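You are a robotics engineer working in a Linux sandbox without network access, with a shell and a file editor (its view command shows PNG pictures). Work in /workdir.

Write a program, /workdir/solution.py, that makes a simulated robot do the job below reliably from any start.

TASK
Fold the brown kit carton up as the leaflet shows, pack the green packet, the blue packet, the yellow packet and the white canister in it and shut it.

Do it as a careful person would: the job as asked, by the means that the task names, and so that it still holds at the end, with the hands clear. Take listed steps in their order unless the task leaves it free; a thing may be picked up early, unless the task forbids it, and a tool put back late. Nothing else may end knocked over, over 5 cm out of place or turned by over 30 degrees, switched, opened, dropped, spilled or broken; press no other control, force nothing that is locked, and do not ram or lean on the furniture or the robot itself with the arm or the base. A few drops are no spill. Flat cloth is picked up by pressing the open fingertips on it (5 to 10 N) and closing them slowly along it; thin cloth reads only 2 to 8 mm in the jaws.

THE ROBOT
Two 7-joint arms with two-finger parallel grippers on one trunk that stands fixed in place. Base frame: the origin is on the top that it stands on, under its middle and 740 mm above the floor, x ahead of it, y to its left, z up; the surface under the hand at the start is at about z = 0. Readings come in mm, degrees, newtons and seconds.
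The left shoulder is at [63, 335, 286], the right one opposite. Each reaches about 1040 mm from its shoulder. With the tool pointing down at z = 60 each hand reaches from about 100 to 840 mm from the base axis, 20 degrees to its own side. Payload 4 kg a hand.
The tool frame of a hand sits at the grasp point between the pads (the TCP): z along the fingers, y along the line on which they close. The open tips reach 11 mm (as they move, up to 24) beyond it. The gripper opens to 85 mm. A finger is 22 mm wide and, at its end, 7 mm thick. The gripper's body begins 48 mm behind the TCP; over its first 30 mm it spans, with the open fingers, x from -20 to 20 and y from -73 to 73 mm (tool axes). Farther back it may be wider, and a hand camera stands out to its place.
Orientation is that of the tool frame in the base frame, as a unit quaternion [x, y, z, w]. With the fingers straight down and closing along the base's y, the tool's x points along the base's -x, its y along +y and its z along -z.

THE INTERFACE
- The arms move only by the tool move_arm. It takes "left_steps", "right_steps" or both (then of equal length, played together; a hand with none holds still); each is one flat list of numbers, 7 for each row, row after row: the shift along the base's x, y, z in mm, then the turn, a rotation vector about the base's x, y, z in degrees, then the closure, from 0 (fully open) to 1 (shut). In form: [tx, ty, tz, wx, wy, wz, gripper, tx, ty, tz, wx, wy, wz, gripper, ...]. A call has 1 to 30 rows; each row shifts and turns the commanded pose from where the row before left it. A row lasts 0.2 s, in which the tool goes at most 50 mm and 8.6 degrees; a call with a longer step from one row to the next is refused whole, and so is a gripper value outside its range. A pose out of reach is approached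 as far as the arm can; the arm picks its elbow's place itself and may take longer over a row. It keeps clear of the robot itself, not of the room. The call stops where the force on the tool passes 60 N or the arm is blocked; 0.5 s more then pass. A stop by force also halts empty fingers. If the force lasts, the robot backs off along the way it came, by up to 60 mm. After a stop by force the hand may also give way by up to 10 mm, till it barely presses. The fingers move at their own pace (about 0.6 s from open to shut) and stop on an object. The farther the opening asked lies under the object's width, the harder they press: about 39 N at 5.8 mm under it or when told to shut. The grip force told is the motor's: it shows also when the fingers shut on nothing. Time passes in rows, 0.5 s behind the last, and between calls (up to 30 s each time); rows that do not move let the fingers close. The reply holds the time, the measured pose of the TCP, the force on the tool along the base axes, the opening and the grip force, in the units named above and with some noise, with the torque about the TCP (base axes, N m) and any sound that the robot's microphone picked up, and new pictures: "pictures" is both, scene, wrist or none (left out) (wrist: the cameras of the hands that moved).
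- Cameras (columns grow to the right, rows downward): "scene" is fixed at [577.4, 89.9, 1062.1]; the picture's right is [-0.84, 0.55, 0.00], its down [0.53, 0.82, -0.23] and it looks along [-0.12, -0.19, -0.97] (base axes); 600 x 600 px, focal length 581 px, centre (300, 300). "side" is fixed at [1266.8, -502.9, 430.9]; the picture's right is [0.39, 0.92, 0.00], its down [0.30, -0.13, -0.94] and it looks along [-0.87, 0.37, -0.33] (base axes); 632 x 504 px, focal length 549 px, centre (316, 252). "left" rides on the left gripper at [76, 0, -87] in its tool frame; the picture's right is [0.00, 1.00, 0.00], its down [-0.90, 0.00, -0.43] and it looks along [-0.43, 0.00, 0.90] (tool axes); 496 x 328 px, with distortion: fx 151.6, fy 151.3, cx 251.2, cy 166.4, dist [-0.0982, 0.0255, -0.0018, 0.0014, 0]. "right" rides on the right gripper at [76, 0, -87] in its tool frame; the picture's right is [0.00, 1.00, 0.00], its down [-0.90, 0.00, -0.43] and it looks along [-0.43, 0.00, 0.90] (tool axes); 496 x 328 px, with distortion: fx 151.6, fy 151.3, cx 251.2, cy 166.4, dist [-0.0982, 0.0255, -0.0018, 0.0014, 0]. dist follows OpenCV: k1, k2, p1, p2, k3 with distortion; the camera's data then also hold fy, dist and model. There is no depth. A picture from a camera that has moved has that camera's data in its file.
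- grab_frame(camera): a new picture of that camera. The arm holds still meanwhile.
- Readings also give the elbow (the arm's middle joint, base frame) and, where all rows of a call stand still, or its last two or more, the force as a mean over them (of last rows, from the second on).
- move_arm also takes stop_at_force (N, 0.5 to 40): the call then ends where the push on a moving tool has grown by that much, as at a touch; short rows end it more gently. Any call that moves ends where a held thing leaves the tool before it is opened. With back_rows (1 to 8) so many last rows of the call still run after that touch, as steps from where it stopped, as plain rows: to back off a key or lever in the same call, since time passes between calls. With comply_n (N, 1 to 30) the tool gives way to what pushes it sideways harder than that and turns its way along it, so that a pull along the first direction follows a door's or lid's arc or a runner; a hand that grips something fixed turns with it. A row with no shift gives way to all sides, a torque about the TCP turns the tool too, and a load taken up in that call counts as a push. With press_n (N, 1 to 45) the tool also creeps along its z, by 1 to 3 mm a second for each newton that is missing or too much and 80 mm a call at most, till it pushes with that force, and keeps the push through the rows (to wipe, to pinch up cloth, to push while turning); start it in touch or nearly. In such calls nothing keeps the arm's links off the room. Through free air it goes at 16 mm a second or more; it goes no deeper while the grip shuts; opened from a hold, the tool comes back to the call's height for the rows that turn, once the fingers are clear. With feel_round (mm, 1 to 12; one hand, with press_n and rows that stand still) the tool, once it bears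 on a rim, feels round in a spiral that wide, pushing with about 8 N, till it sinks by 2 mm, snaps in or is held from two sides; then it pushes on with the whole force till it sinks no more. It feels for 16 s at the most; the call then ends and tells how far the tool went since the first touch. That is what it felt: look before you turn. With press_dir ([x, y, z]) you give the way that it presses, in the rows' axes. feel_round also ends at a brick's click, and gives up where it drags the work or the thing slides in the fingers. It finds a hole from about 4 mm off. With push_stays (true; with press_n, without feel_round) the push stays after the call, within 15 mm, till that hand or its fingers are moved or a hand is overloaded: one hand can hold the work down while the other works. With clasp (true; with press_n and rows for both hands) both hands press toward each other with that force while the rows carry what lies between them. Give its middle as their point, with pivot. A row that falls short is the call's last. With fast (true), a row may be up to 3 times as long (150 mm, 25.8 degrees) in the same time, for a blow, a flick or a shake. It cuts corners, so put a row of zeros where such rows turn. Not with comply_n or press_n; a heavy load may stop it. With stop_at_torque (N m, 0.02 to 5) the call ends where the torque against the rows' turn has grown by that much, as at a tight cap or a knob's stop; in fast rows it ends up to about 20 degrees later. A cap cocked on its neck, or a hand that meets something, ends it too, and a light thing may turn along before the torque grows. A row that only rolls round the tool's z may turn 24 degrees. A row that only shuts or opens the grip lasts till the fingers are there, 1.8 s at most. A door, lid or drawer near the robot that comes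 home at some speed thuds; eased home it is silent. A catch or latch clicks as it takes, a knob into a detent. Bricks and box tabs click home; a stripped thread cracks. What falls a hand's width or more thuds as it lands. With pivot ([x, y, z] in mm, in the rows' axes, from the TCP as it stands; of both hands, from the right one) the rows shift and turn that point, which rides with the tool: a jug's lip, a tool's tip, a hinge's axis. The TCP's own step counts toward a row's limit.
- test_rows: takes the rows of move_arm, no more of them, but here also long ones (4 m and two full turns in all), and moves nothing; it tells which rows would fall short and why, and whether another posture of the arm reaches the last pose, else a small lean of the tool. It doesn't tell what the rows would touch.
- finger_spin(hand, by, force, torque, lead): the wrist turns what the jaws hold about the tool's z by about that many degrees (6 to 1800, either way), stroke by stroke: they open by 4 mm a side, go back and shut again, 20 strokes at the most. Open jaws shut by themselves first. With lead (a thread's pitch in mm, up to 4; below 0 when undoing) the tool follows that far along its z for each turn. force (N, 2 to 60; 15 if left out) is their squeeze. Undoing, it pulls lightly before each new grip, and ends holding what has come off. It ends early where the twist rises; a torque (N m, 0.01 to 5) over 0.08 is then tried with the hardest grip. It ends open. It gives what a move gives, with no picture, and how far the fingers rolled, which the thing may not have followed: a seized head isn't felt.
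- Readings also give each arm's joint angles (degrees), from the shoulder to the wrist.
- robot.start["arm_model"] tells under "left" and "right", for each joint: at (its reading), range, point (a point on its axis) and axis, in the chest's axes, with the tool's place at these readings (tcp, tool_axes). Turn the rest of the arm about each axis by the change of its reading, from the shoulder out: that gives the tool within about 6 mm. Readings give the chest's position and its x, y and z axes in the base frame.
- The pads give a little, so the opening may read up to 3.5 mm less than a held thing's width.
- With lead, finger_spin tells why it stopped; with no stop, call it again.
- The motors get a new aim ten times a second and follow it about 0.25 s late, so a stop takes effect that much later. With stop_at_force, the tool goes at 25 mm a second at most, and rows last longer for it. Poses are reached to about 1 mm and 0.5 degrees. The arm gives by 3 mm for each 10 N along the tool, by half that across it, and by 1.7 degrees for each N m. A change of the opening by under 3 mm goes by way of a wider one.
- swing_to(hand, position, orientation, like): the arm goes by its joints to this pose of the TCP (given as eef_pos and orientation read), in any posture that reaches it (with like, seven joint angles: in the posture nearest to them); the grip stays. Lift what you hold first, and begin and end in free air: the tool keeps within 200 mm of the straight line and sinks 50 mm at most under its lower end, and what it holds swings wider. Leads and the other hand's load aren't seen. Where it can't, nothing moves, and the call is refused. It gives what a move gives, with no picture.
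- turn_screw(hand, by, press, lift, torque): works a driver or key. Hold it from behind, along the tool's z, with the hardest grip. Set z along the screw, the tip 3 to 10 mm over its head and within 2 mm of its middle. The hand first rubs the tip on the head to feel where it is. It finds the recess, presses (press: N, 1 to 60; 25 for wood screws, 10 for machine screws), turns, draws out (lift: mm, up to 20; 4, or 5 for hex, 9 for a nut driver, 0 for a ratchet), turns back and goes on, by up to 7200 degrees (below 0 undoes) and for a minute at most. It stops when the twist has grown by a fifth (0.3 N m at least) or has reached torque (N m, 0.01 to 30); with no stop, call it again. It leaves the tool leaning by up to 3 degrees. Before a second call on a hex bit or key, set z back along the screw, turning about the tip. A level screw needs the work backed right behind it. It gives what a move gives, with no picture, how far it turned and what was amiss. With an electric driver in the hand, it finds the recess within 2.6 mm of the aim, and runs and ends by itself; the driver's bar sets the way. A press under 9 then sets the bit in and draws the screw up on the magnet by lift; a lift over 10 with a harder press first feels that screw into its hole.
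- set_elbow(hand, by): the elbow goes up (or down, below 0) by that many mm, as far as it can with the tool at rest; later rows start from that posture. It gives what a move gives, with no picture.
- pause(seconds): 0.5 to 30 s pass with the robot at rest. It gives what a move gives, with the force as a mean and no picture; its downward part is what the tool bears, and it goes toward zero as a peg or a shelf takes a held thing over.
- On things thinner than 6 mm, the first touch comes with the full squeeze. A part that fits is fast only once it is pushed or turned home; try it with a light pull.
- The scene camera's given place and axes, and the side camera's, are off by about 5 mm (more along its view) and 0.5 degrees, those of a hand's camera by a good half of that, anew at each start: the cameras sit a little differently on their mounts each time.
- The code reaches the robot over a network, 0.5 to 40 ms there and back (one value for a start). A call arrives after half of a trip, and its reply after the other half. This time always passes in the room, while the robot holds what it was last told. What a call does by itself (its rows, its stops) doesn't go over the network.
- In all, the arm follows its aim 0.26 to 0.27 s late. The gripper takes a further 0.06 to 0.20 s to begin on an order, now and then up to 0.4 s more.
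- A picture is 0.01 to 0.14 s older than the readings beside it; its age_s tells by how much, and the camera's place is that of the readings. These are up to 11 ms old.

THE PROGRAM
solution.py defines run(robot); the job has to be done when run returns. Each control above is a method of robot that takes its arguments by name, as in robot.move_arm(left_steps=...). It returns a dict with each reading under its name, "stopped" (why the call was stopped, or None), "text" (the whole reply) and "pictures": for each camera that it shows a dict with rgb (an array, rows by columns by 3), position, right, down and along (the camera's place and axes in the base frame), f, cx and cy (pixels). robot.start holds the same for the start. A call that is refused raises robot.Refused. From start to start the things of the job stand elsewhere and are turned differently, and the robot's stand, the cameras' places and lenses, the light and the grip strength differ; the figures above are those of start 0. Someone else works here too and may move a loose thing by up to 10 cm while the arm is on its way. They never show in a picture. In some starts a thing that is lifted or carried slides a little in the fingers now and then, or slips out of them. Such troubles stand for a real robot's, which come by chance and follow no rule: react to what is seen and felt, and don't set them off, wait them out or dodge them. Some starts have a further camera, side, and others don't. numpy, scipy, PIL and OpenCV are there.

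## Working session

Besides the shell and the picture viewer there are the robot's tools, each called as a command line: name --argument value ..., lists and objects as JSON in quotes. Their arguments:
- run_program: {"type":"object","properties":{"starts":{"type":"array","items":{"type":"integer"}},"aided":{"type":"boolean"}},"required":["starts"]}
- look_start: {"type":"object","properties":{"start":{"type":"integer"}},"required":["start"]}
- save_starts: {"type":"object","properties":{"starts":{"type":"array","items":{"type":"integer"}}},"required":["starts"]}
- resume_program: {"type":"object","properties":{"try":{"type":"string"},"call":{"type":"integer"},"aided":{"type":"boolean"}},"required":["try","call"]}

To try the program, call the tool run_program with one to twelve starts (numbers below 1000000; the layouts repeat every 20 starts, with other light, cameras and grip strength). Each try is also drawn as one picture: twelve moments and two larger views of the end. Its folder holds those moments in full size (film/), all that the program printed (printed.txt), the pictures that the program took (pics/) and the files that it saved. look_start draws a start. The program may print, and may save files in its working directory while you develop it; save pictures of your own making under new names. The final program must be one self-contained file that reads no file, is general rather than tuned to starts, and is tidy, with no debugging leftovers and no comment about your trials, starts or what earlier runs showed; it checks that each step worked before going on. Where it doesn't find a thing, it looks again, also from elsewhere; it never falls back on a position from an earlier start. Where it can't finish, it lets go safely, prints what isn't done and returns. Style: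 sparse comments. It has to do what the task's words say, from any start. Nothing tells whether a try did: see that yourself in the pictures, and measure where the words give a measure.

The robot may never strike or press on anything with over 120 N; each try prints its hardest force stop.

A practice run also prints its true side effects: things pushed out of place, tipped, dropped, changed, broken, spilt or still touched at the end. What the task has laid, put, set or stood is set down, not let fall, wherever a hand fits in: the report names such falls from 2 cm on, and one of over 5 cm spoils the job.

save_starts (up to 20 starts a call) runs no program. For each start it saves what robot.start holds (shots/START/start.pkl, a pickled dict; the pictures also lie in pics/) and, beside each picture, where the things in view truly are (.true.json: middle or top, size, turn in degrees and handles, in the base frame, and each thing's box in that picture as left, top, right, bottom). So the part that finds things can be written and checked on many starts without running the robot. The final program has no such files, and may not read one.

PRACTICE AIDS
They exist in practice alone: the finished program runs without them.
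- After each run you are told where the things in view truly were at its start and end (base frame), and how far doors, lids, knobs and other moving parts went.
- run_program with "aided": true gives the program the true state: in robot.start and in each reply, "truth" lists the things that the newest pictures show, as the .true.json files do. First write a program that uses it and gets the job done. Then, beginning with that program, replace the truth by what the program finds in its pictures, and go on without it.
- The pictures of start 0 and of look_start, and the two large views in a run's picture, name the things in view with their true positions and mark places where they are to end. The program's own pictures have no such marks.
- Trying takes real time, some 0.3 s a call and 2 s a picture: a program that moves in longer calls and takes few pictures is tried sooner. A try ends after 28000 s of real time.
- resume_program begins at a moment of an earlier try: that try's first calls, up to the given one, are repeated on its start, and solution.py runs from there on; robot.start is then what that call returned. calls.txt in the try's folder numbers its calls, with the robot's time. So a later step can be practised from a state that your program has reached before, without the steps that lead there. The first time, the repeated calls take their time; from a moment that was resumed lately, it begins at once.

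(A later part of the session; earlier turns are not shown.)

```bash
cd /workdir && sed -n 1000,1480p solution.py
```

```text
class Packing:
    """One hand reaches every thing's place in the carton."""

    keys = np.stack([poses([aim(vec(*thing.slot, z), upright(flip * X)) for thing in THINGS.values() for z in (9, 70)])
                     for flip in SIGNS])

    def plan(self, planner, carton):
        return [planner.one_hand(carton.frame @ self.keys, dict.fromkeys(HANDS), -4)]


def wall_grips():
    return [WallJaws(flip, 0, aside) for aside in (0, 20, -20) for flip in SIGNS]


TRAY_STEPS = {
    "front": Step(presses((-25, 0), -X), [Roll(flip) for flip in SIGNS]),
    "inner": Step(presses((-36, 0), -X), [Lock(flip) for flip in SIGNS]),
    **{("side", s): Step(presses((0, -s * 40), -s * Y), [Fold(("side", s), WALL, flip, 149) for flip in SIGNS])
       for s in SIGNS},
    **{("ear", end, s): Step(presses((0, -s * 40), -s * Y), [EarJaws(end, s, flip) for flip in SIGNS])
       for s in SIGNS for end in SIGNS},
}
SEAT_STEP = Step([Seat(*how) for how in itertools.product(SIGNS, (35, 0, -35), SIGNS, SIGNS)],
                 [Lock(flip) for flip in SIGNS], [(1, key) for key in range(7)] + [(key, 5) for key in range(2, 6)])
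LID_STEPS = {
    "lid": Step([Tuck(s, flip, aside) for aside in (20, 0) for s in SIGNS for flip in SIGNS],
                [Lid(s * 18) for s in SIGNS],
                [(1, 0), (1, 1), (1, 2), (1, 3), (1, 4), (0, 4), (2, 4), (3, 4), (3, 6), (4, 5), (5, 5)]),
    "flap": Step(presses((-185, 0), X), [Fold("flap", 40, flip, 95) for flip in SIGNS]),
    **{("wing", s): Step(presses((-203, -s * 42), -s * Y),
                         [Fold(("wing", s), 39.5, flip, 152, tilt) for tilt in (20, 12) for flip in SIGNS])
       for s in SIGNS},
    "back": Step([WallJaws(flip, s * 30, s * aside) for aside in (15, 30) for s in SIGNS for flip in SIGNS],
                 [WingJaws(s, tilt) for tilt in (45, 33) for s in SIGNS]),
    "packing": Packing(),
}

# A stage has its steps, the spots that need the table under them, the spots where fingers come down beside
# the card, and which of the gaps in Job.clearances must be open.
Stage = namedtuple("Stage", "steps support fingers clear")
TRAY_STAGE = Stage(TRAY_STEPS, vec((73, 0), (40, 70), (-60, 70), (-60, -70), (40, -70)),
                   vec((198, 0), *[(x, s * y) for s in SIGNS for x, y in ((0, 162), (108, 174), (-108, 174))]),
                   [0, 1, 2, 6])
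LID_STAGE = Stage(LID_STEPS, rectangle(-235, 60, -80, 80),
                  vec((-316, 0), (-328, 0), (-203, 148), (-203, -148), (95, 0)), slice(None))
STAGES = TRAY_STAGE, TRAY_STAGE._replace(steps={"inner again": SEAT_STEP}), LID_STAGE


# ---------------------------------------------------------------- moving

def other(hand):
    return HANDS[hand == "left"]


def raised(target, by):
    return Aim(shift(by * Z) @ target.T, target.gap)


def difference(a, b):
    """Shift and rotation vector from pose a to pose b."""
    return b[:3, 3] - a[:3, 3], np.degrees(Rotation.from_matrix(b[:3, :3] @ a[:3, :3].T).as_rotvec())


class Hands:
    """Drives both arms and keeps the latest readings."""

    def __init__(self, robot, planner):
        self.robot, self.planner = robot, planner
        self.reading = robot.start
        self.aims = {hand: Aim(self.pose(hand), min(85, self.width(hand))) for hand in HANDS}
        self.heard = ""

    def pose(self, hand):
        axes = Rotation.from_quat(self.reading[hand + "_orientation"]).as_matrix()
        return pose(axes, self.reading[hand + "_eef_pos"])

    def lag(self, hand):
        return self.pose(hand)[:3, 3] - self.aims[hand].T[:3, 3]

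    def force(self, hand):
        return vec(*self.reading[hand + "_force"])

    def width(self, hand):
        return self.reading[hand + "_grip_width"]

    def angles(self, hand):
        return self.planner.arms[hand].signs * self.reading[hand + "_joint angles"]

    def balls(self, hand):
        T = self.pose(hand)
        links = vec(*self.reading[hand + "_elbow"]), T[:3, 3] - HAND * T[:3, 2], T[:3, 3], T[:3, :3]
        return np.column_stack([self.planner.arms[hand].balls_on(*links), RADII])

    def call(self, control, **arguments):
        try:
            self.reading = {**self.reading, "stopped": None, **getattr(self.robot, control)(**arguments)}
        except self.robot.Refused as refusal:
            raise Setback(f"{control} was refused: {refusal}") from refusal
        if self.reading["stopped"]:
            self.aims = {hand: Aim(self.pose(hand), self.aims[hand].gap) for hand in HANDS}
        self.heard += self.reading["text"]
        return self.reading["stopped"]

    def pause(self, seconds):
        self.call("pause", seconds=seconds)

    def move(self, paths, step=45, settle=2, touch=None):
        """Lead each hand through its aims, in step with the other. With touch (N), tell if it met something."""
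        rows = {hand: [self.aims[hand]] for hand in paths}
        for i in range(max(map(len, paths.values()))):
            legs = {hand: (rows[hand][-1].T, path[min(i, len(path) - 1)]) for hand, path in paths.items()}
            sizes = [norm(vec(*difference(T, goal.T))) / (step, 8) for T, goal in legs.values()]
            count = max(1, int(np.ceil(np.max(sizes))))
            for hand, (T, goal) in legs.items():
                rows[hand] += [Aim(between(T, goal.T, (k + 1) / count), goal.gap) for k in range(count)]
        rows = {hand: row[1:] + row[-1:] * settle for hand, row in rows.items()}
        for first in range(0, max(map(len, rows.values())), 30):
            before, arguments = dict(self.aims), {"stop_at_force": touch} if touch else {}
            for hand, row in rows.items():
                steps = []
                for target in row[first:first + 30]:
                    steps += [*np.concatenate(difference(self.aims[hand].T, target.T)), 1 - target.gap / 85]
                    self.aims[hand] = target
                arguments[hand + "_steps"] = vec(*steps).tolist()
            stopped = self.call("move_arm", **arguments)
            if stopped and "held thing" in stopped:
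                row_number = re.search(r"row (\d+)", stopped)
                first += max(0, int(row_number.group(1)) - 3) if row_number else 0
                return self.move({h: rows[h][first:] if h in rows else [before[h]] for h in HANDS}, step, 0, touch)
            if stopped and touch:
                return True
            if stopped:
                raise Setback(f"the arm was stopped: {stopped}")
            for hand in rows:
                if f"{hand} hand out of reach" in self.reading["text"]:
                    missed = norm(self.lag(hand))
                    self.aims[hand] = Aim(self.pose(hand), self.aims[hand].gap)
                    if missed > 12:
                        raise Setback("the arm fell short")
        return False

    def set_gap(self, hand, gap):
        self.move({hand: [Aim(self.aims[hand].T, gap)]}, settle=3)

    def swing(self, hand, T, q):
        like, orientation = self.planner.arms[hand].signs * q, Rotation.from_matrix(T[:3, :3]).as_quat()
        for _ in range(3):
            stopped = self.call("swing_to", hand=hand, position=T[:3, 3].tolist(), orientation=orientation.tolist(),
                                like=like.tolist())
            if not stopped:
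                self.aims[hand] = Aim(T, self.aims[hand].gap)
                return
            if "held thing" not in stopped:
                break
        raise Setback(f"the arm was stopped: {stopped}")

    def travel(self, hand, q, obstacles, target=None):
        """Swing to a posture through free air, in hops short enough to keep the tool on the planned way."""
        arm = self.planner.arms[hand]

        def hops(a, b):
            points = arm.links(np.linspace(a, b, 9))[2]
            bulge = norm(points - np.linspace(points[0], points[-1], 9)).max()
            sag = min(points[0, 2], points[-1, 2]) - points[:, 2].min()
            return [b] if bulge < 110 and sag < 25 else hops(a, (a + b) / 2) + hops((a + b) / 2, b)

        route = self.planner.route(hand, self.angles(hand), q, np.vstack([obstacles, self.balls(other(hand))]))
        postures = [p for a, b in zip(route, route[1:]) for p in hops(a, b)]
        for p in postures[:-1]:
            self.swing(hand, arm.tool_pose(p), p)
        self.swing(hand, target.T if target else arm.tool_pose(q), q)
        if target and abs(target.gap - self.aims[hand].gap) > 1:
            self.set_gap(hand, target.gap)


class Eyes:
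    def __init__(self, hands):
        self.hands = hands
        self.cameras = {name: Camera(name, picture) for name, picture in hands.robot.start["pictures"].items()
                        if name in CAMERA_DOUBT}

    def look(self, names=None):
        views = []
        for name in names or self.cameras:
            if name in self.cameras:
                self.hands.call("grab_frame", camera=name)
                body = [self.hands.balls(hand)[len(HAND_BALLS) * (hand == name):] for hand in HANDS]
                body = np.vstack(body + [arm.column for arm in self.hands.planner.arms.values()]) + (0, 0, 0, 7)
                body[:, 3] = np.minimum(body[:, 3], 62)
                views.append(View(self.cameras[name], self.hands.reading["pictures"][name], body))
                views[-1].sort_out(self.hands.planner.leaflet)
        return views


class Table:
    """What is known of the table's top: it is convex, and things stand on it."""

    def __init__(self, points):
        self.known = hull(points)
        self.brinks = []

    def outward(self, spot):
        slope = outside(self.known, spot + np.eye(2)) - outside(self.known, spot)
        return slope / norm(slope)

    def doubt(self, points):
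        """How far points lie beyond the known part: more near a spot without table, and infinite behind it."""
        doubt = np.maximum(0, outside(self.known, points))
        for spot in self.brinks:
            apex = spot - 15 * self.outward(spot)
            shadow = hull(np.vstack([apex, apex + 20 * (spot - self.known)]))
            doubt[(doubt > 0) & ((points[:, :2] - apex) @ self.outward(spot) > 0)] += 150
            doubt[(doubt > 0) & (outside(shadow, points) < 0)] = np.inf
        return doubt

    def learn(self, spot, there):
        if there:
            self.known = hull(np.vstack([self.known, spot + rectangle(-3, 3, -3, 3)]))
        else:
            self.brinks.append(spot)


# ---------------------------------------------------------------- the job

LOCKED = {"front": 90, "top": 90, "inner": 90, **{("side", s): 89 for s in SIGNS},
          **{("ear", 1, s): 90 for s in SIGNS}}
SHUT = {"back": 88, "lid": 91, "flap": 88, **{("wing", s): 89 for s in SIGNS}}
LIKELY_BENDS = {"top": (0.1, 32, 56, 72), "inner": (0.1, 35, 70, 105), "flap": (50, 88)}
ATTEMPTS = 6
Grip = namedtuple("Grip", "axes width gap z cost")


def thing_corners(name, place):
    return apply(on_table(*place), at_height(thing_outline(name), 0))


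def thing_radius(name):
    return norm(thing_outline(name)).max()


def slide_routes(start, goal):
    """Ways to slide the carton from one place to another, each as a list of places."""
    spin = wrap(goal[2] - start[2])
    spins = [spin, spin - 360 * np.sign(spin)] if abs(spin) > 120 else [spin]
    for spin, pivot in itertools.product(spins, (-110, 68, -250) if abs(spin) > 5 else (0,)):
        a, b = (apply(on_table(*place), pivot * X) for place in (start, goal))
        count = 3 + int(max(norm(b - a) / 45, abs(spin) / 10))
        yield [vec(*(point - pivot * turn(Z, yaw) @ X)[:2], yaw)
               for point, yaw in zip(np.linspace(a, b, count), start[2] + np.linspace(0, spin, count))]


class Job:
    def __init__(self, robot):
        self.planner = Planner(robot.start)
        self.hands = Hands(robot, self.planner)
        self.eyes = Eyes(self.hands)
        self.carton = self.table = self.stage = None
        self.things, self.packed, self.loose = {}, [], set()
        self.parked, self.unsure, self.set, self.tried = set(), [], {}, {}

    def steps(self):
        return [
            ("finding the things", self.survey),
            *[("folding the sides", self.fold, ("side", s), 10, 79) for s in SIGNS],
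            *[("folding the ears", self.fold_ear, ("ear", end, s)) for end in SIGNS for s in SIGNS],
            ("raising the front wall", self.roll_front),
            ("locking the front wall", self.lock_front),
            *[("creasing the wings", self.fold, ("wing", s), 5, 76) for s in SIGNS],
            ("creasing the flap", self.fold, "flap", 0, 30),
            ("raising the back wall", self.raise_back),
            *[(f"packing the {name}", self.pack, name) for name in THINGS],
            ("shutting the lid", self.shut),
        ]

    def attempt(self, action, *arguments):
        for tries_left in reversed(range(ATTEMPTS)):
            try:
                return action(*arguments)
            except Setback as setback:
                print(f"Setback: {setback}")
                self.withdraw()
                if not tries_left:
                    raise GiveUp(str(setback)) from setback

    def let_go(self):
        for hand in HANDS:
            try:
                self.withdraw(hand)
            except Setback as setback:
                print(f"The {hand} hand stays where it is: {setback}")

    # ------------------------------------------------------------ getting about

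    def obstacles(self):
        """Balls on the parts of the carton that stand higher than its walls."""
        points = [np.zeros((1, 3))]
        for slab in self.carton.slabs().values() if self.carton else ():
            points += [slab[1], (slab[1] + np.roll(slab[1], 1, 0)) / 2, slab[1].mean(0, keepdims=True)]
        points = np.vstack(points)
        points = np.vstack([points[:1], points[points[:, 2] > 60]])
        return np.column_stack([points, np.full(len(points), 6)])

    def placed(self, target):
        return Aim(self.carton.frame @ target.T, target.gap)

    def do(self, hand, path, **how):
        return self.hands.move({hand: [self.placed(target) for target in path]}, **how)

    def go(self, hand, q, target=None):
        self.parked.discard(hand)
        self.hands.travel(hand, q, self.obstacles(), target)

    def one_hand(self, paths, cost=0):
        obstacles = {hand: np.vstack([self.obstacles(), self.hands.balls(other(hand))]) for hand in HANDS}
        return self.planner.one_hand(np.stack(paths), obstacles, cost)

    def rise(self, hand, z=HOVER):
        """Let go of any card and lift the fingertips straight up."""
        target = self.hands.aims[hand]
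        if self.hands.width(hand) > target.gap + 1.5:
            target = Aim(target.T, min(85, self.hands.width(hand) + 16))
            self.hands.set_gap(hand, target.gap)
        below = z + TIP - target.T[2, 3]
        if below > 15:
            self.hands.move({hand: [raised(target, below)]}, settle=0)

    def park(self, hand):
        arm = self.planner.arms[hand]
        postures = [arm.poised(arm.side * bearing, 330, 375) for bearing in (40, 70, 100, 15)]
        hidden = np.arange(4.0)
        if self.carton and "scene" in self.eyes.cameras:
            eye = vec(*self.hands.robot.start["pictures"]["scene"]["position"])
            spots = [self.carton.corners()[::3]] + [thing_corners(*thing) for thing in self.things.values()]
            sight = eye + np.linspace(0.3, 1, 20)[:, None, None] * (np.vstack(spots) - eye)
            hidden += [(ball_gaps(sight, 0, arm.balls(q), RADII).min(0) < 15).sum() for q in postures]
        self.go(hand, postures[hidden.argmin()])
        self.parked.add(hand)

    def withdraw(self, *order):
        """Park these hands, or both; a hand that the other is in the way of goes second."""
        order = [hand for hand in order or sorted(HANDS, key=lambda h: -self.hands.pose(h)[2, 3])
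                 if hand not in self.parked]
        for hand in order + order[:1]:
            try:
                if hand not in self.parked:
                    self.rise(hand)
                    self.park(hand)
            except Setback:
                if len(order) == 1 or hand != order[0] or order[1] in self.parked:
                    raise

    # ------------------------------------------------------------ looking

    def look_from(self, posture_of):
        """Views from each hand's camera in the given postures; the hands are parked again afterwards."""
        views = []
        for hand in HANDS:
            for q in posture_of(hand):
                self.go(hand, q)
                views += self.eyes.look([hand])
            self.withdraw(hand)
        return views

    def postures_over(self, hand, spot, sides, z):
        """For each side on which the camera is to be, the posture that gets the hand nearest over a spot."""
        offsets = vec(*itertools.product(range(-150, 151, 50), range(-200, 201, 50)))
        obstacles = np.vstack([self.obstacles(), self.hands.balls(other(hand))])
        for side in sides:
            paths = np.stack([[pose(upright(side), vec(*spot[:2] + d, z) - 30 * side)] for d in offsets])
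            score, q, _ = self.planner.rate(hand, paths, obstacles)
            best = (np.minimum(score, 20) - 0.05 * norm(offsets)).argmax()
            if score[best] > 5:
                yield q[best, 0]

    def look_over(self, spot, z):
        return self.look_from(lambda hand: itertools.islice(self.postures_over(hand, spot, (X, Y, -Y), z), 1))

    def survey(self):
        self.planner.leaflet, self.planner.floor, self.carton = None, 275, None
        for hand in HANDS:
            self.rise(hand, 335)
        self.withdraw()
        views = self.eyes.look()
        arms = self.planner.arms
        for posts in (((95, 330), (-5, 380)), ((60, 500), (-30, 480)), ((130, 330), (15, 540))):
            views += self.look_from(lambda h: [arms[h].poised(arms[h].side * bearing, r, 380) for bearing, r in posts])
            carton = find_carton(views, Carton((0, 0, 0)))
            score, leaflet = find_leaflet(views, carton) if carton else (0, None)
            if score > 0.3:
                break
        if score < 0.15:
            raise Setback("the carton or its leaflet is not to be seen")
        self.carton, self.planner.leaflet = carton, leaflet
        self.planner.floor = 55
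        centre, across = apply(carton.frame, -60 * X), carton.frame[:3, 1]
        views += self.look_from(lambda hand: self.postures_over(hand, centre, (across, -across), 190))
        for view in views:
            view.sort_out(leaflet)
        self.carton, agreement = fit_carton(views, carton, calibrate=True, reaches=(12, 6, 3, 2))
        if agreement < 0.7:
            raise Setback("the pictures of the blank disagree")
        self.note_things(views)
        standing = [apply(self.carton.frame, at_height(rectangle(-270, 150, -85, 85), 0))[:, :2]]
        standing += [foot + rectangle(-30, 30, -30, 30) for foot in self.planner.feet]
        standing += [thing_corners(*thing)[:, :2] for thing in self.things.values()]
        standing.append(apply(leaflet, at_height(rectangle(-180, 180, -90, -20), 0))[:, :2])
        self.table = Table(np.vstack(standing))

    def note_things(self, views, names=THINGS):
        found = find_things(views, self.carton, [name for name in names if name not in self.packed])
        self.things.update({name: (name, place) for name, place in found.items()})
        return found

    def look(self, cameras=None, more=()):
        """Bring the carton's model up to date. Bends that are unsure are searched over their whole range."""
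        views = self.eyes.look(cameras) + list(more)

        def fit(model):
            free = [name for name, bend in model.bends.items() if bend and name not in self.set]
            return fit_carton(views, model, free)

        def match(model):
            fits = [fit(model)]
            if self.unsure:
                ranges = [LIKELY_BENDS.get(name, np.arange(0.1, 110, 8)) for name in self.unsure]
                models = [fits[0][0].bent(dict(zip(self.unsure, bends))) for bends in itertools.product(*ranges)]
                fits.append(fit(models[choose(views, models)]))
            return fits[0] if fits[0][1] > fits[-1][1] + 0.04 else fits[-1]

        carton, agreement = match(self.carton)
        for bends in [{}] + [dict.fromkeys(self.unsure, bend) for bend in (15, 45) if self.unsure]:
            elsewhere = agreement < 0.72 and find_carton(views, self.carton.bent(bends))
            if elsewhere:
                carton, agreement = max((carton, agreement), match(elsewhere), key=lambda entry: entry[1])
        if agreement < 0.55:
            raise Setback("the carton is not as expected")
        self.carton, self.unsure = carton, []
        return views

    def look_close(self, cameras=None):
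        """Look with the hands at work; it is a setback if the carton has been moved meanwhile."""
        place = self.carton.place
        self.look(cameras)
        if norm(self.carton.place[:2] - place[:2]) > 25 or abs(wrap(self.carton.place[2] - place[2])) > 10:
            raise Setback("the carton has moved")

    def look_round(self):
        self.withdraw()
        self.note_things(self.look())

    def search_for(self, name):
        """Look for a thing from over its last known place, and then from all round the carton."""
        spots = [self.things[name][1]] if name in self.things else []
        spots += [apply(self.carton.frame, vec(x, y, 0)) for x, y in ((0, 0), (0, 280), (0, -280), (-300, 0), (280, 0))]
        for spot in spots:
            if name in self.note_things(self.look_over(spot, 300)):
                return
        raise GiveUp(f"the {name} is not to be seen")

    # ------------------------------------------------------------ making room

    def table_under(self, points):
        """Feel for the table wherever it is not yet known to be."""
        while True:
            doubt = self.table.doubt(points)
            if not 0 < doubt.max() < np.inf:
                return doubt.max() == 0
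            spot = points[doubt.argmax(), :2]
            probe = spot + 8 * self.table.outward(spot)
            paths = [[aim(vec(*probe, z), upright(side)) for z in (HOVER, 12, -6)] for side in (X, -X, Y, -Y)]
            way = self.one_hand([poses(path) for path in paths])
            there = False
            if way.score > 0:
                hover, near, below = paths[way.index]
                self.go(way.hand, way.q[0], hover)
                there = self.hands.move({way.hand: [raised(near, 20)]}) or self.hands.move({way.hand: [below]}, touch=4)
                self.withdraw()
            self.table.learn(spot, there)

    def footprints(self, places):
        """Convex outlines of the carton at these places: one for the tray, one for the lid."""
```

```bash
cd /workdir && sed -n 1480,1962p solution.py
```

```text
        """Convex outlines of the carton at these places: one for the tray, one for the lid."""
        corners = self.carton.moved((0, 0, 0)).corners()
        parts = [at_height(hull(corners[side]), 0) for side in (corners[:, 0] > -128, corners[:, 0] < -70)]
        return [[apply(on_table(*place), part)[:, :2] for part in parts] for place in places]

    def clearances(self, parts):
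        """The gap from each part of a footprint to the robot's three feet and to the leaflet."""
        gaps = [outside(part, self.planner.feet) - 50 for part in parts]
        stand = apply(self.planner.leaflet, at_height(STAND, 0))[:, :2]
        return np.concatenate(gaps + [[min(outside(p, stand).min(), outside(stand, p).min()) - 15 for p in parts]])

    def keep_out(self, stage, route):
        """A function that tells how far points are from the carton's way and from where fingers will come down."""
        prints = self.footprints(route)
        zones = [hull(np.vstack([a[i], b[i]])) for a, b in zip(prints, prints[1:] + prints[-1:]) for i in range(2)]
        fingers = apply(on_table(*route[-1]), at_height(stage.fingers, 0))[:, :2]
        margin = 12 if len(route) > 1 else 2

        def distance(points):
            card = np.min([outside(zone, points) for zone in zones], 0) - margin
            return np.minimum(card, norm(points[..., None, :2] - fingers).min(-1) - 16 - margin)
        return distance

    def in_the_way(self, distance):
        return [name for name, thing in self.things.items() if distance(thing_corners(*thing)).min() < 0]

    def way_to(self, place):
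        """A route to a place that meets nothing fixed, with the hand and the grip that can take the carton along."""
        tools = wall_grips() if self.set else [Press((-50, 0), u, 0, 1) for u in (X, -X, Y, -Y)]
        here = self.carton.place
        ahead = vec(*apply(self.carton.frame, 130 * X)[:2], here[2])
        routes = list(slide_routes(here, place))
        if not self.table.doubt(ahead[None]).any():
            routes += [next(slide_routes(here, ahead))[:-1] + route for route in slide_routes(ahead, place)]
        for route in routes:
            gaps = vec(*map(self.clearances, self.footprints(route)))
            if (gaps >= np.minimum(gaps[0] - 3, 10)).all():
                frames = [on_table(*p) for p in route]
                way = self.one_hand([[frames[0] @ t.keys[0].T] + [f @ t.keys[1].T for f in frames] +
                                     [frames[-1] @ t.keys[0].T] for t in tools], np.linspace(0, 4, len(tools)))
                if way.score > 0:
                    return route, way, tools[way.index]
        return None

    def best_station(self, stage, steps, ratings):
        """Where the carton should lie for these steps, and how to get it there."""
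        here = self.carton.place
        yaws = np.arange(-180, 180, 15) if self.set else [here[2]]
        places = [here] + [vec(x, y, yaw) for x in range(200, 600, 35) for y in range(-300, 301, 40) for yaw in yaws]
        support = np.stack([apply(on_table(*place), at_height(stage.support, 0)) for place in places])
        doubts = self.table.doubt(support.reshape(-1, 3)).reshape(len(places), -1).max(1)
        moves = vec(*places) - here
        costs = 0.03 * doubts + 0.01 * norm(moves[:, :2]) + 0.01 * np.abs(wrap(moves[:, 2])) + 2 * moves.any(1)
        best = 3 - costs[np.isfinite(costs)].max(), None, None
        for i in np.argsort(costs):
            place, score = places[i], 20
            if score - costs[i] <= best[0]:
                break
            if self.clearances(self.footprints([place])[0])[stage.clear].min() < 20:
                continue
            for name in list(steps):
                key = name, *place
                if key not in ratings:
                    ratings[key] = stage.steps[name].plan(self.planner, self.carton.moved(place))[0].score
                score = min(score, ratings[key])
                if score < 3 or score - costs[i] <= best[0]:
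                    steps.insert(0, steps.pop(steps.index(name)))
                    break
            else:
                passage = self.way_to(place) if i else ([here], None, None)
                if passage:
                    value = score - costs[i] - len(self.in_the_way(self.keep_out(stage, passage[0])))
                    best = max(best, (value, place, passage), key=lambda entry: entry[0])
        if best[1] is None:
            raise GiveUp("there is no place where both hands can work on the carton")
        return best[1], best[2]

    def settle(self, stage):
        """Slide the carton to where the hands can do this stage."""
        ratings = {}
        for _ in range(3):
            while True:
                place, (route, _, _) = self.best_station(stage, list(stage.steps), ratings)
                if self.table_under(apply(on_table(*place), at_height(stage.support, 0))):
                    break
            self.clear(stage, route)
            if len(route) > 1:
                self.slide(place)
                self.look_round()
            if norm(self.carton.place[:2] - place[:2]) < 22 and abs(wrap(self.carton.place[2] - place[2])) < 7:
                return

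    def slide(self, place):
        passage = self.way_to(place)
        if passage is None:
            raise Setback("the carton cannot be slid there")
        route, way, tool = passage
        self.go(way.hand, way.q[0], self.placed(tool.keys[0]))
        self.look_close()
        if isinstance(tool, Press):
            self.press(way.hand, tool, 6)
        else:
            self.grip_wall(way.hand, tool)
        hold = np.linalg.inv(on_table(*route[0])) @ self.hands.aims[way.hand].T
        self.hands.move({way.hand: [Aim(on_table(*p) @ hold, 0) for p in route]}, step=25)
        self.carton = self.carton.moved(route[-1])

    def clear(self, stage, route):
        """Take the things that lie in the carton's or the fingers' way to a free spot."""
        distance = self.keep_out(stage, route)
        for _ in range(8):
            names = self.in_the_way(distance)
            if not names:
                return
            if not self.set_aside(names[0], distance):
                if not self.set:
                    raise Setback(f"there is no free spot for the {names[0]}")
                self.pack(names[0])
        raise Setback("things keep lying in the way")

    def set_aside(self, name, distance, onward=None):
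        """Move a thing to the nearest free spot, from which it can be carried onward; tell if there was one."""
        start = self.things[name][1]
        spots = vec(*itertools.product(range(0, 800, 25), range(-750, 751, 25)))
        room = distance(spots) - thing_radius(name) - 12
        for spot in [place for n, place in self.things.values() if n != name]:
            room = np.minimum(room, norm(spots - spot[:2]) - 85)
        reach = norm(spots[:, None] - self.planner.feet)
        room = np.minimum(room, reach.min(1) - 190)
        room = np.minimum(room, leaflet_distance(self.planner.leaflet, at_height(spots, 60)) - 110)
        cost = np.where(room > 0, norm(spots - start[:2]) - 2 * np.minimum(room, 25), np.inf)
        cost += 2 * np.maximum(0, 270 - reach[:, 1:].min(1))
        pads = spots[:, None] + rectangle(-30, 30, -30, 30)
        for _ in range(30):
            doubt = self.table.doubt(pads.reshape(-1, 2)).reshape(-1, 4).max(1)
            total = cost + 2 * doubt + 60 * (doubt > 0)
            i = total.argmin()
            if np.isinf(total[i]):
                break
            targets = [vec(*spots[i], start[2] + spin) for spin in (0, 45, -45, 90)]
            targets = [target for target in targets if not onward or self.plan_carry(name, target, onward, True, 8)]
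            if targets and self.plan_carry(name, start, targets, False) and self.table_under(pads[i]):
                self.carry(name, targets, False)
                self.look_round()
                return True
            cost[norm(spots - spots[i]) < 55] = np.inf
        return False

    # ------------------------------------------------------------ carrying things

    def standing_card(self):
        return [hull(slab.reshape(-1, 3)) for slab in self.carton.slabs().values() if slab[..., 2].max() > 9]

    def grips(self, name, place, packing):
        """Ways to take hold of a thing. To go into the carton, it is held across its width and nearly upright."""
        thing = THINGS[name]
        kinds = [(spin, thing.width, 0) for spin in ((0, 180) if thing.length > thing.width else range(0, 360, 30))]
        if thing.length > thing.width and not packing:
            kinds += [(spin, thing.length, 8) for spin in (90, 270)]
        shapes = self.standing_card() + [hull(thing_corners(*t)) for n, t in self.things.items() if n != name]
        tilts = (0, 15, -15) if packing else (0, 18, -18, 33, -33)
        for (spin, width, cost), tilt in itertools.product(kinds, tilts):
            axes = upright(turn(Z, place[2] + spin) @ X) @ turn(Y, tilt)
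            for gap in (width + 24, width + 12):
                faces = -gap / 2 - 7, -gap / 2, gap / 2, gap / 2 + 7
                fingers = vec(*place[:2], 0) + vec(*itertools.product((-11, 0, 11), faces, (0, -45))) @ axes.T
                room = min([outside(shape, fingers).min() for shape in shapes], default=50)
                if room > (5 if gap > width + 12 else 1):
                    yield Grip(axes, width, gap, 6 + 8 * abs(sin(tilt)), cost + max(0, 8 - room) + abs(tilt) / 3)
                    break

    def carry_line(self, start, goal, berth):
        """Points from one spot to another: round the raised lid, high over the walls and low elsewhere."""
        stops = [start[:2], goal[:2]]
        local = apply(np.linalg.inv(self.carton.frame), at_height(stops, 0))
        if self.carton.bends["back"] > 4 and local[0, 0] < -30 < local[1, 0] + 45 and abs(local[0, :2]).max() > 92:
            side = np.copysign(1, local[0, 1])
            corners = vec((local[0, 0], side * max(abs(local[0, 1]), berth + 10), 0), (-35, side * berth, 0))
            stops[1:1] = apply(self.carton.frame, corners)[:, :2]
        way = np.r_[0, np.cumsum(norm(np.diff(stops, axis=0)) + 1)]
        line = np.column_stack([np.interp(np.linspace(0, way[-1], 11), way, column) for column in np.transpose(stops)])
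        away = np.min([outside(shape, line) for shape in self.standing_card()] + [np.full(11, np.inf)], 0)
        return np.column_stack([line, np.where(away < 45 + way[-1] / 10, 68, 34)])

    def plan_carry(self, name, start, targets, packing, least=3):
        """The hand, the grip and the path that take a thing from a place to one of the targets."""
        options, berths = [], (175, 135) if packing else (175,)
        lines = [(target, self.carry_line(start, target, berth)) for target in targets for berth in berths]
        for grip, (target, line) in itertools.product(self.grips(name, start, packing), lines):
            heading = atan(grip.axes[1, 0], grip.axes[0, 0]) if packing else start[2]
            swings = wrap(target[2] - heading + vec(0, 180))
            for swing in swings[np.abs(swings) < 140]:
                aloft = list(map(aim, line, turn(Z, np.linspace(0, swing, len(line))) @ grip.axes))
                hover, down, land = (raised(aloft[i], z - line[i, 2]) for i, z in ((0, 120), (0, grip.z), (-1, grip.z)))
                options.append((grip, [hover, down, *aloft, land], target, grip.cost + abs(swing) / 45))
        if options:
            way = self.one_hand([poses(option[1]) for option in options], vec(*[option[3] for option in options]))
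            if way.score + options[way.index][3] > least:
                return way, *options[way.index][:3]
        return None

    def carry(self, name, targets, packing):
        """Pick a thing up and set it down at one of the targets; gives the hand that did it."""
        for _ in range(4):
            start = self.things[name][1]
            plan = self.plan_carry(name, start, targets, packing, -3)
            if plan is None:
                raise Setback(f"the {name} cannot be gripped where it lies")
            way, grip, path, target = plan
            hand = way.hand
            self.withdraw(other(hand))
            self.go(hand, way.q[0], Aim(path[0].T, grip.gap))
            if name in self.note_things(self.look()):
                x, y, yaw = self.things[name][1] - start
                yaw = wrap(2 * yaw) / 2
                if norm(vec(x, y)) < 6 and abs(yaw) < 8:
                    break
            else:
                self.withdraw()
                self.search_for(name)
        else:
            raise Setback(f"the {name} does not lie still")
        nudge = shift((x, y, 0)) @ about(vec(*start[:2], 0), Z, yaw)
        hover, down, *aloft, land = [Aim(nudge @ key.T, 0) for key in path[:3]] + path[3:]
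        self.hands.move({hand: [Aim(hover.T, grip.gap), Aim(raised(down, 26).T, grip.gap)]})
        if self.hands.move({hand: [Aim(down.T, grip.gap)]}, touch=5):
            raise Setback(f"a finger came down on something beside the {name}")
        self.hands.set_gap(hand, 0)
        if abs(self.hands.width(hand) + 1.5 - grip.width) > 3.5:
            raise Setback(f"the jaws did not get the {name} alone")
        self.loose.add(name)
        try:
            self.hands.move({hand: aloft[:1] * 2 + aloft + aloft[-1:]}, step=35)
            if self.hands.width(hand) < grip.width - 8:
                raise Setback(f"the {name} slipped out")
            self.hands.move({hand: [raised(land, 28)]})
        finally:
            if self.hands.width(hand) > 8:
                T = self.hands.aims[hand].T
                self.hands.move({hand: [raised(Aim(T, 0), land.T[2, 3] - 4 - T[2, 3])]}, touch=3)
                self.hands.set_gap(hand, self.hands.width(hand) + 11)
        self.loose.remove(name)
        self.things[name] = name, target
        self.rise(hand)
        return hand

    def is_inside(self, name, place):
        x, y, _ = np.abs(apply(np.linalg.inv(self.carton.frame), thing_corners(name, place))).max(0)
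        return x < 70 and y < 84

    def pack(self, name):
        if name in self.packed:
            return
        self.withdraw()
        if name not in self.note_things(self.look()):
            self.search_for(name)
        place = self.things[name][1]
        slots = [vec(*apply(self.carton.frame, vec(*THINGS[name].slot, 0))[:2], self.carton.place[2])]
        direct = self.plan_carry(name, place, slots, True)
        if not self.is_inside(name, place) or direct and name in self.loose:
            around = self.keep_out(LID_STAGE, [self.carton.place])
            if not direct and not self.set_aside(name, lambda points: around(points) - 30, slots):
                raise Setback(f"the {name} cannot be gripped where it lies")
            hand = self.carry(name, slots, True)
            found = self.note_things(self.look([hand, "scene"]), [name])
            self.withdraw()
            if name not in found:
                self.search_for(name)
            if not self.is_inside(*self.things[name]):
                raise Setback(f"the {name} is not in the carton")
        self.packed.append(name)
        del self.things[name]

    # ------------------------------------------------------------ folding

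    def press(self, hand, tool, depth=17):
        self.do(hand, [tool.at(z) for z in (14, 8, *np.linspace(CARD, CARD - depth, 7))])
        if self.hands.force(hand)[2] < 0.8 * depth:
            raise Setback("the fingers find no support under the card")

    def grip_wall(self, hand, tool):
        self.do(hand, [tool.at(68, 62, 40), tool.at(68, 28, 40)], step=20)
        self.hands.set_gap(hand, 0)
        if not 6 < self.hands.width(hand) < 13:
            raise Setback("the jaws did not get the front wall")

    def approach(self, name):
        """Make room for a step and bring the holding hand over its spot."""
        stage = next(stage for stage in STAGES if name in stage.steps)
        self.withdraw()
        if self.unsure:
            self.look_round()
        if stage is not self.stage or stage.steps[name].plan(self.planner, self.carton)[0].score < 2:
            self.settle(stage)
            self.stage = stage
        self.clear(stage, [self.carton.place])
        step = stage.steps[name]
        hold, work = step.plan(self.planner, self.carton, self.tried.setdefault(name, []))
        if work.score < 0:
            raise Setback("the hands cannot reach the carton")
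        self.tried[name].append((hold.hand, hold.index, work.index))
        self.go(hold.hand, hold.q[0], self.placed(step.holds[hold.index].keys[0]))
        self.look_close([hold.hand, "scene"])
        return hold.hand, step.holds[hold.index], work, step.works[work.index]

    def engage(self, name):
        """Hold the carton with one hand and bring the other over its work."""
        holder, hold, work, tool = self.approach(name)
        if isinstance(hold, Press):
            self.press(holder, hold)
        elif isinstance(hold, Tuck):
            self.do(holder, [hold.corner.at(69, z, 0) for z in (66, *range(60, 42, -3), 43)])
        else:
            self.grip_wall(holder, hold)
        self.go(work.hand, work.q[0], self.placed(tool.keys[0]))
        self.look_close()
        return holder, hold, work.hand, tool

    def loosen(self, hand, tool, force, rise, shrink=0):
        """Bend a flat panel for the first time: press on its edge and let friction carry it up."""
        r, low = tool.length, -1

        def push():
            return self.hands.force(hand) @ self.carton.frame[:3, :3] @ tool.out

        self.do(hand, [tool.at(r + 10, 40)], settle=0)
        for again in (False, True):
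            if again:
                # Beyond the table's edge the card droops, and the fingers can go lower.
                self.do(hand, [tool.at(r + 10, 12), tool.at(r + 5, 5), tool.at(r + 5, -6)], settle=3)
                low = np.clip(self.hands.lag(hand)[2] - 6, -6, -1)
            bite = force / 1.6 - 2
            self.do(hand, [tool.at(r + 10, z) for z in (12, 3)] + [tool.at(r + d, low) for d in (9, 6, 0, -bite)])
            for _ in range(4):
                if abs(push() - force) < 1.8:
                    break
                bite += np.clip((force - push()) / 1.6, -6, 6)
                self.do(hand, [tool.at(r - bite, low)])
            self.do(hand, [tool.at(np.sqrt(r * r - z * z) - bite - shrink * (z / rise) ** 2, z)
                           for z in np.linspace(0, rise, 7)[1:]])
            carried = push() > 3
            self.do(hand, [tool.at(r + 8, rise)])
            if carried:
                break
        self.carton = self.carton.bent({tool.name: 3})
        self.look_close([hand, other(hand), "scene"])

    def check_bend(self, name, expected, least):
        self.carton, unsure = self.carton.bent({name: expected}), self.unsure
        self.look_round()
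        if self.carton.bends[name] < least:
            self.unsure = unsure
            self.look(more=self.look_over(self.carton.slabs()[PANELS[name].parent].mean((0, 1)), 260))
        if self.carton.bends[name] < least:
            raise Setback(f"the crease keeps only {self.carton.bends[name]:.0f} degrees")

    def fold(self, name, dwell, least):
        holder, _, hand, tool = self.engage(name)
        if self.carton.bends[name] < 10:
            self.loosen(hand, tool, 15, 0.46 * tool.length)
        self.unsure = [name]
        self.do(hand, tool.path)
        if dwell:
            self.hands.pause(dwell)
        self.do(hand, tool.leave, step=15)
        self.withdraw(hand, holder)
        self.check_bend(name, least + 6, least)

    def fold_ear(self, name):
        holder, _, hand, tool = self.engage(name)
        self.unsure = [name]
        self.do(hand, tool.path)
        self.hands.pause(3)
        self.do(hand, tool.leave)
        self.withdraw(hand, holder)
        self.check_bend(name, 88, 68)

    def roll_front(self):
        _, _, hand, tool = self.engage("front")
        if self.carton.bends["front"] < 10:
            self.loosen(hand, tool, 11, 50, 3)
        self.carton, self.unsure = self.carton.bent({"front": 52, "top": 30, "inner": 2}), ["front"]
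        self.do(hand, tool.path + tool.push)
        self.hands.pause(3)
        self.do(hand, tool.leave, step=15)
        self.check_bend("front", 52, 30)

    def press_top(self, hand, tool):
        for z in (40, 34, 29):
            self.do(hand, [tool.at(65, 62, 0)] * 4 + [tool.at(65, z, 0)], step=4, settle=6)
            if not 7 < self.hands.force(hand)[2] < 27:
                break

    def lock_front(self):
        holder, hold, hand, tool = self.engage("inner again" if "inner" in self.tried else "inner")
        self.unsure = ["front", "top", "inner"]
        self.do(hand, tool.over[:1])
        try:
            self.do(hand, tool.over[1:], step=8)
            self.do(hand, tool.down, step=4)
            for _ in range(6):
                self.do(hand, [target for target in tool.rock for _ in range(2)])
                if self.hands.width(hand) < 11:
                    break
            else:
                raise Setback("the inner wall sticks")
            if isinstance(hold, Seat):
                # Creases that have sprung open once no longer draw the tabs down by themselves.
                self.do(holder, hold.over, step=25)
                self.hands.set_gap(hand, 9)
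                self.press_top(holder, hold.top)
                self.do(holder, hold.over[:0:-1], step=25)
            else:
                self.hands.set_gap(hand, 6)
                self.do(hand, [tool.at(68.5, z, 6) for z in (0, 0, 0, 9)], step=3)
        finally:
            self.hands.set_gap(hand, 40)
        self.do(hand, [tool.at(68, 70, 40)])
        self.press_top(hand, tool)
        if self.hands.heard.count("click") < 2:
            raise Setback("the tabs did not click home")
        self.carton, self.unsure, self.set = self.carton.bent(LOCKED), [], LOCKED
        self.look_round()

    def raise_back(self):
        holder, _, hand, tool = self.engage("back")
        start, self.unsure = self.carton.bends["back"], ["back"]
        self.do(hand, [tool.at(start, 55, 60), tool.at(start, 55), tool.at(start, 55), tool.at(start, 25)])
        self.do(hand, [tool.at(start, 0)], settle=4)
        if not 1 < self.hands.width(hand) < 7:
            raise Setback("the jaws did not get the wing")
        self.do(hand, [tool.at(angle, 0) for angle in np.linspace(start, tool.PEAK, 16)])
        self.hands.pause(5)
        self.do(hand, [tool.at(angle, 0) for angle in np.linspace(tool.PEAK, tool.REST, 8)])
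        self.do(hand, [tool.at(tool.REST, 55)], settle=3)
        self.do(hand, [tool.at(tool.REST, 55, 55)])
        self.carton = self.carton.bent({"back": 30})
        self.withdraw(hand, holder)
        self.check_bend("back", 30, 20)

    def tuck(self, front, rear, path):
        """Lead the flap along a path, making up for how far both hands give; tell if it went in freely."""
        ahead, offset = self.carton.frame[:3, 0], 0
        for target in path:
            self.do(front, [Aim(shift(offset * X) @ target.T, target.gap)], step=6)
            offset = np.clip((self.hands.lag(rear) - self.hands.lag(front)) @ ahead, -16, 2)
            if self.hands.force(front)[2] > 16:
                return False
        return True

    def shut(self):
        front, jaws, rear, lid = self.engage("lid")
        path, self.unsure = lid.path(self.carton.bends["back"], self.carton.bends["lid"]), ["back", "lid", "flap"]
        for first in range(0, len(path), 5):
            self.do(rear, path[first:first + 5], step=20, settle=1)
            if norm(self.hands.force(rear)) > 11 or self.hands.force(front)[2] < 4:
                raise Setback("the lid does not go over freely")
        self.do(front, jaws.over)
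        back = Lid(jaws.y)
        self.do(rear, [raised(path[-1], 18), lid.at(5, 100, 25), back.at(14, 60, 20), back.at(12, 35, 7),
                       back.at(3, 35, 7)], step=20)
        if not any(self.tuck(front, rear, jaws.steer(bend)) for bend in (101, 106, 112)):
            raise Setback("the flap does not go in")
        self.do(front, jaws.home, step=4)
        self.hands.pause(10)
        self.do(front, [jaws.at(42, 60, jaws.GAP), jaws.at(42, HOVER, jaws.GAP)], step=15)
        self.do(rear, [back.at(15, 35, 7), back.at(15, HOVER, 7)])
        self.carton = self.carton.bent(SHUT)
        self.withdraw()
        self.check_bend("lid", 91, 84)


def run(robot):
    job = Job(robot)
    steps = job.steps()
    for done, (_, action, *arguments) in enumerate(steps):
        try:
            job.attempt(action, *arguments)
        except Exception as reason:
            job.let_go()
            print(f"Gave up: {reason!r}. Not done: {', '.join(dict.fromkeys(step[0] for step in steps[done:]))}.")
            return
    print("The carton is folded, packed and shut.")
```

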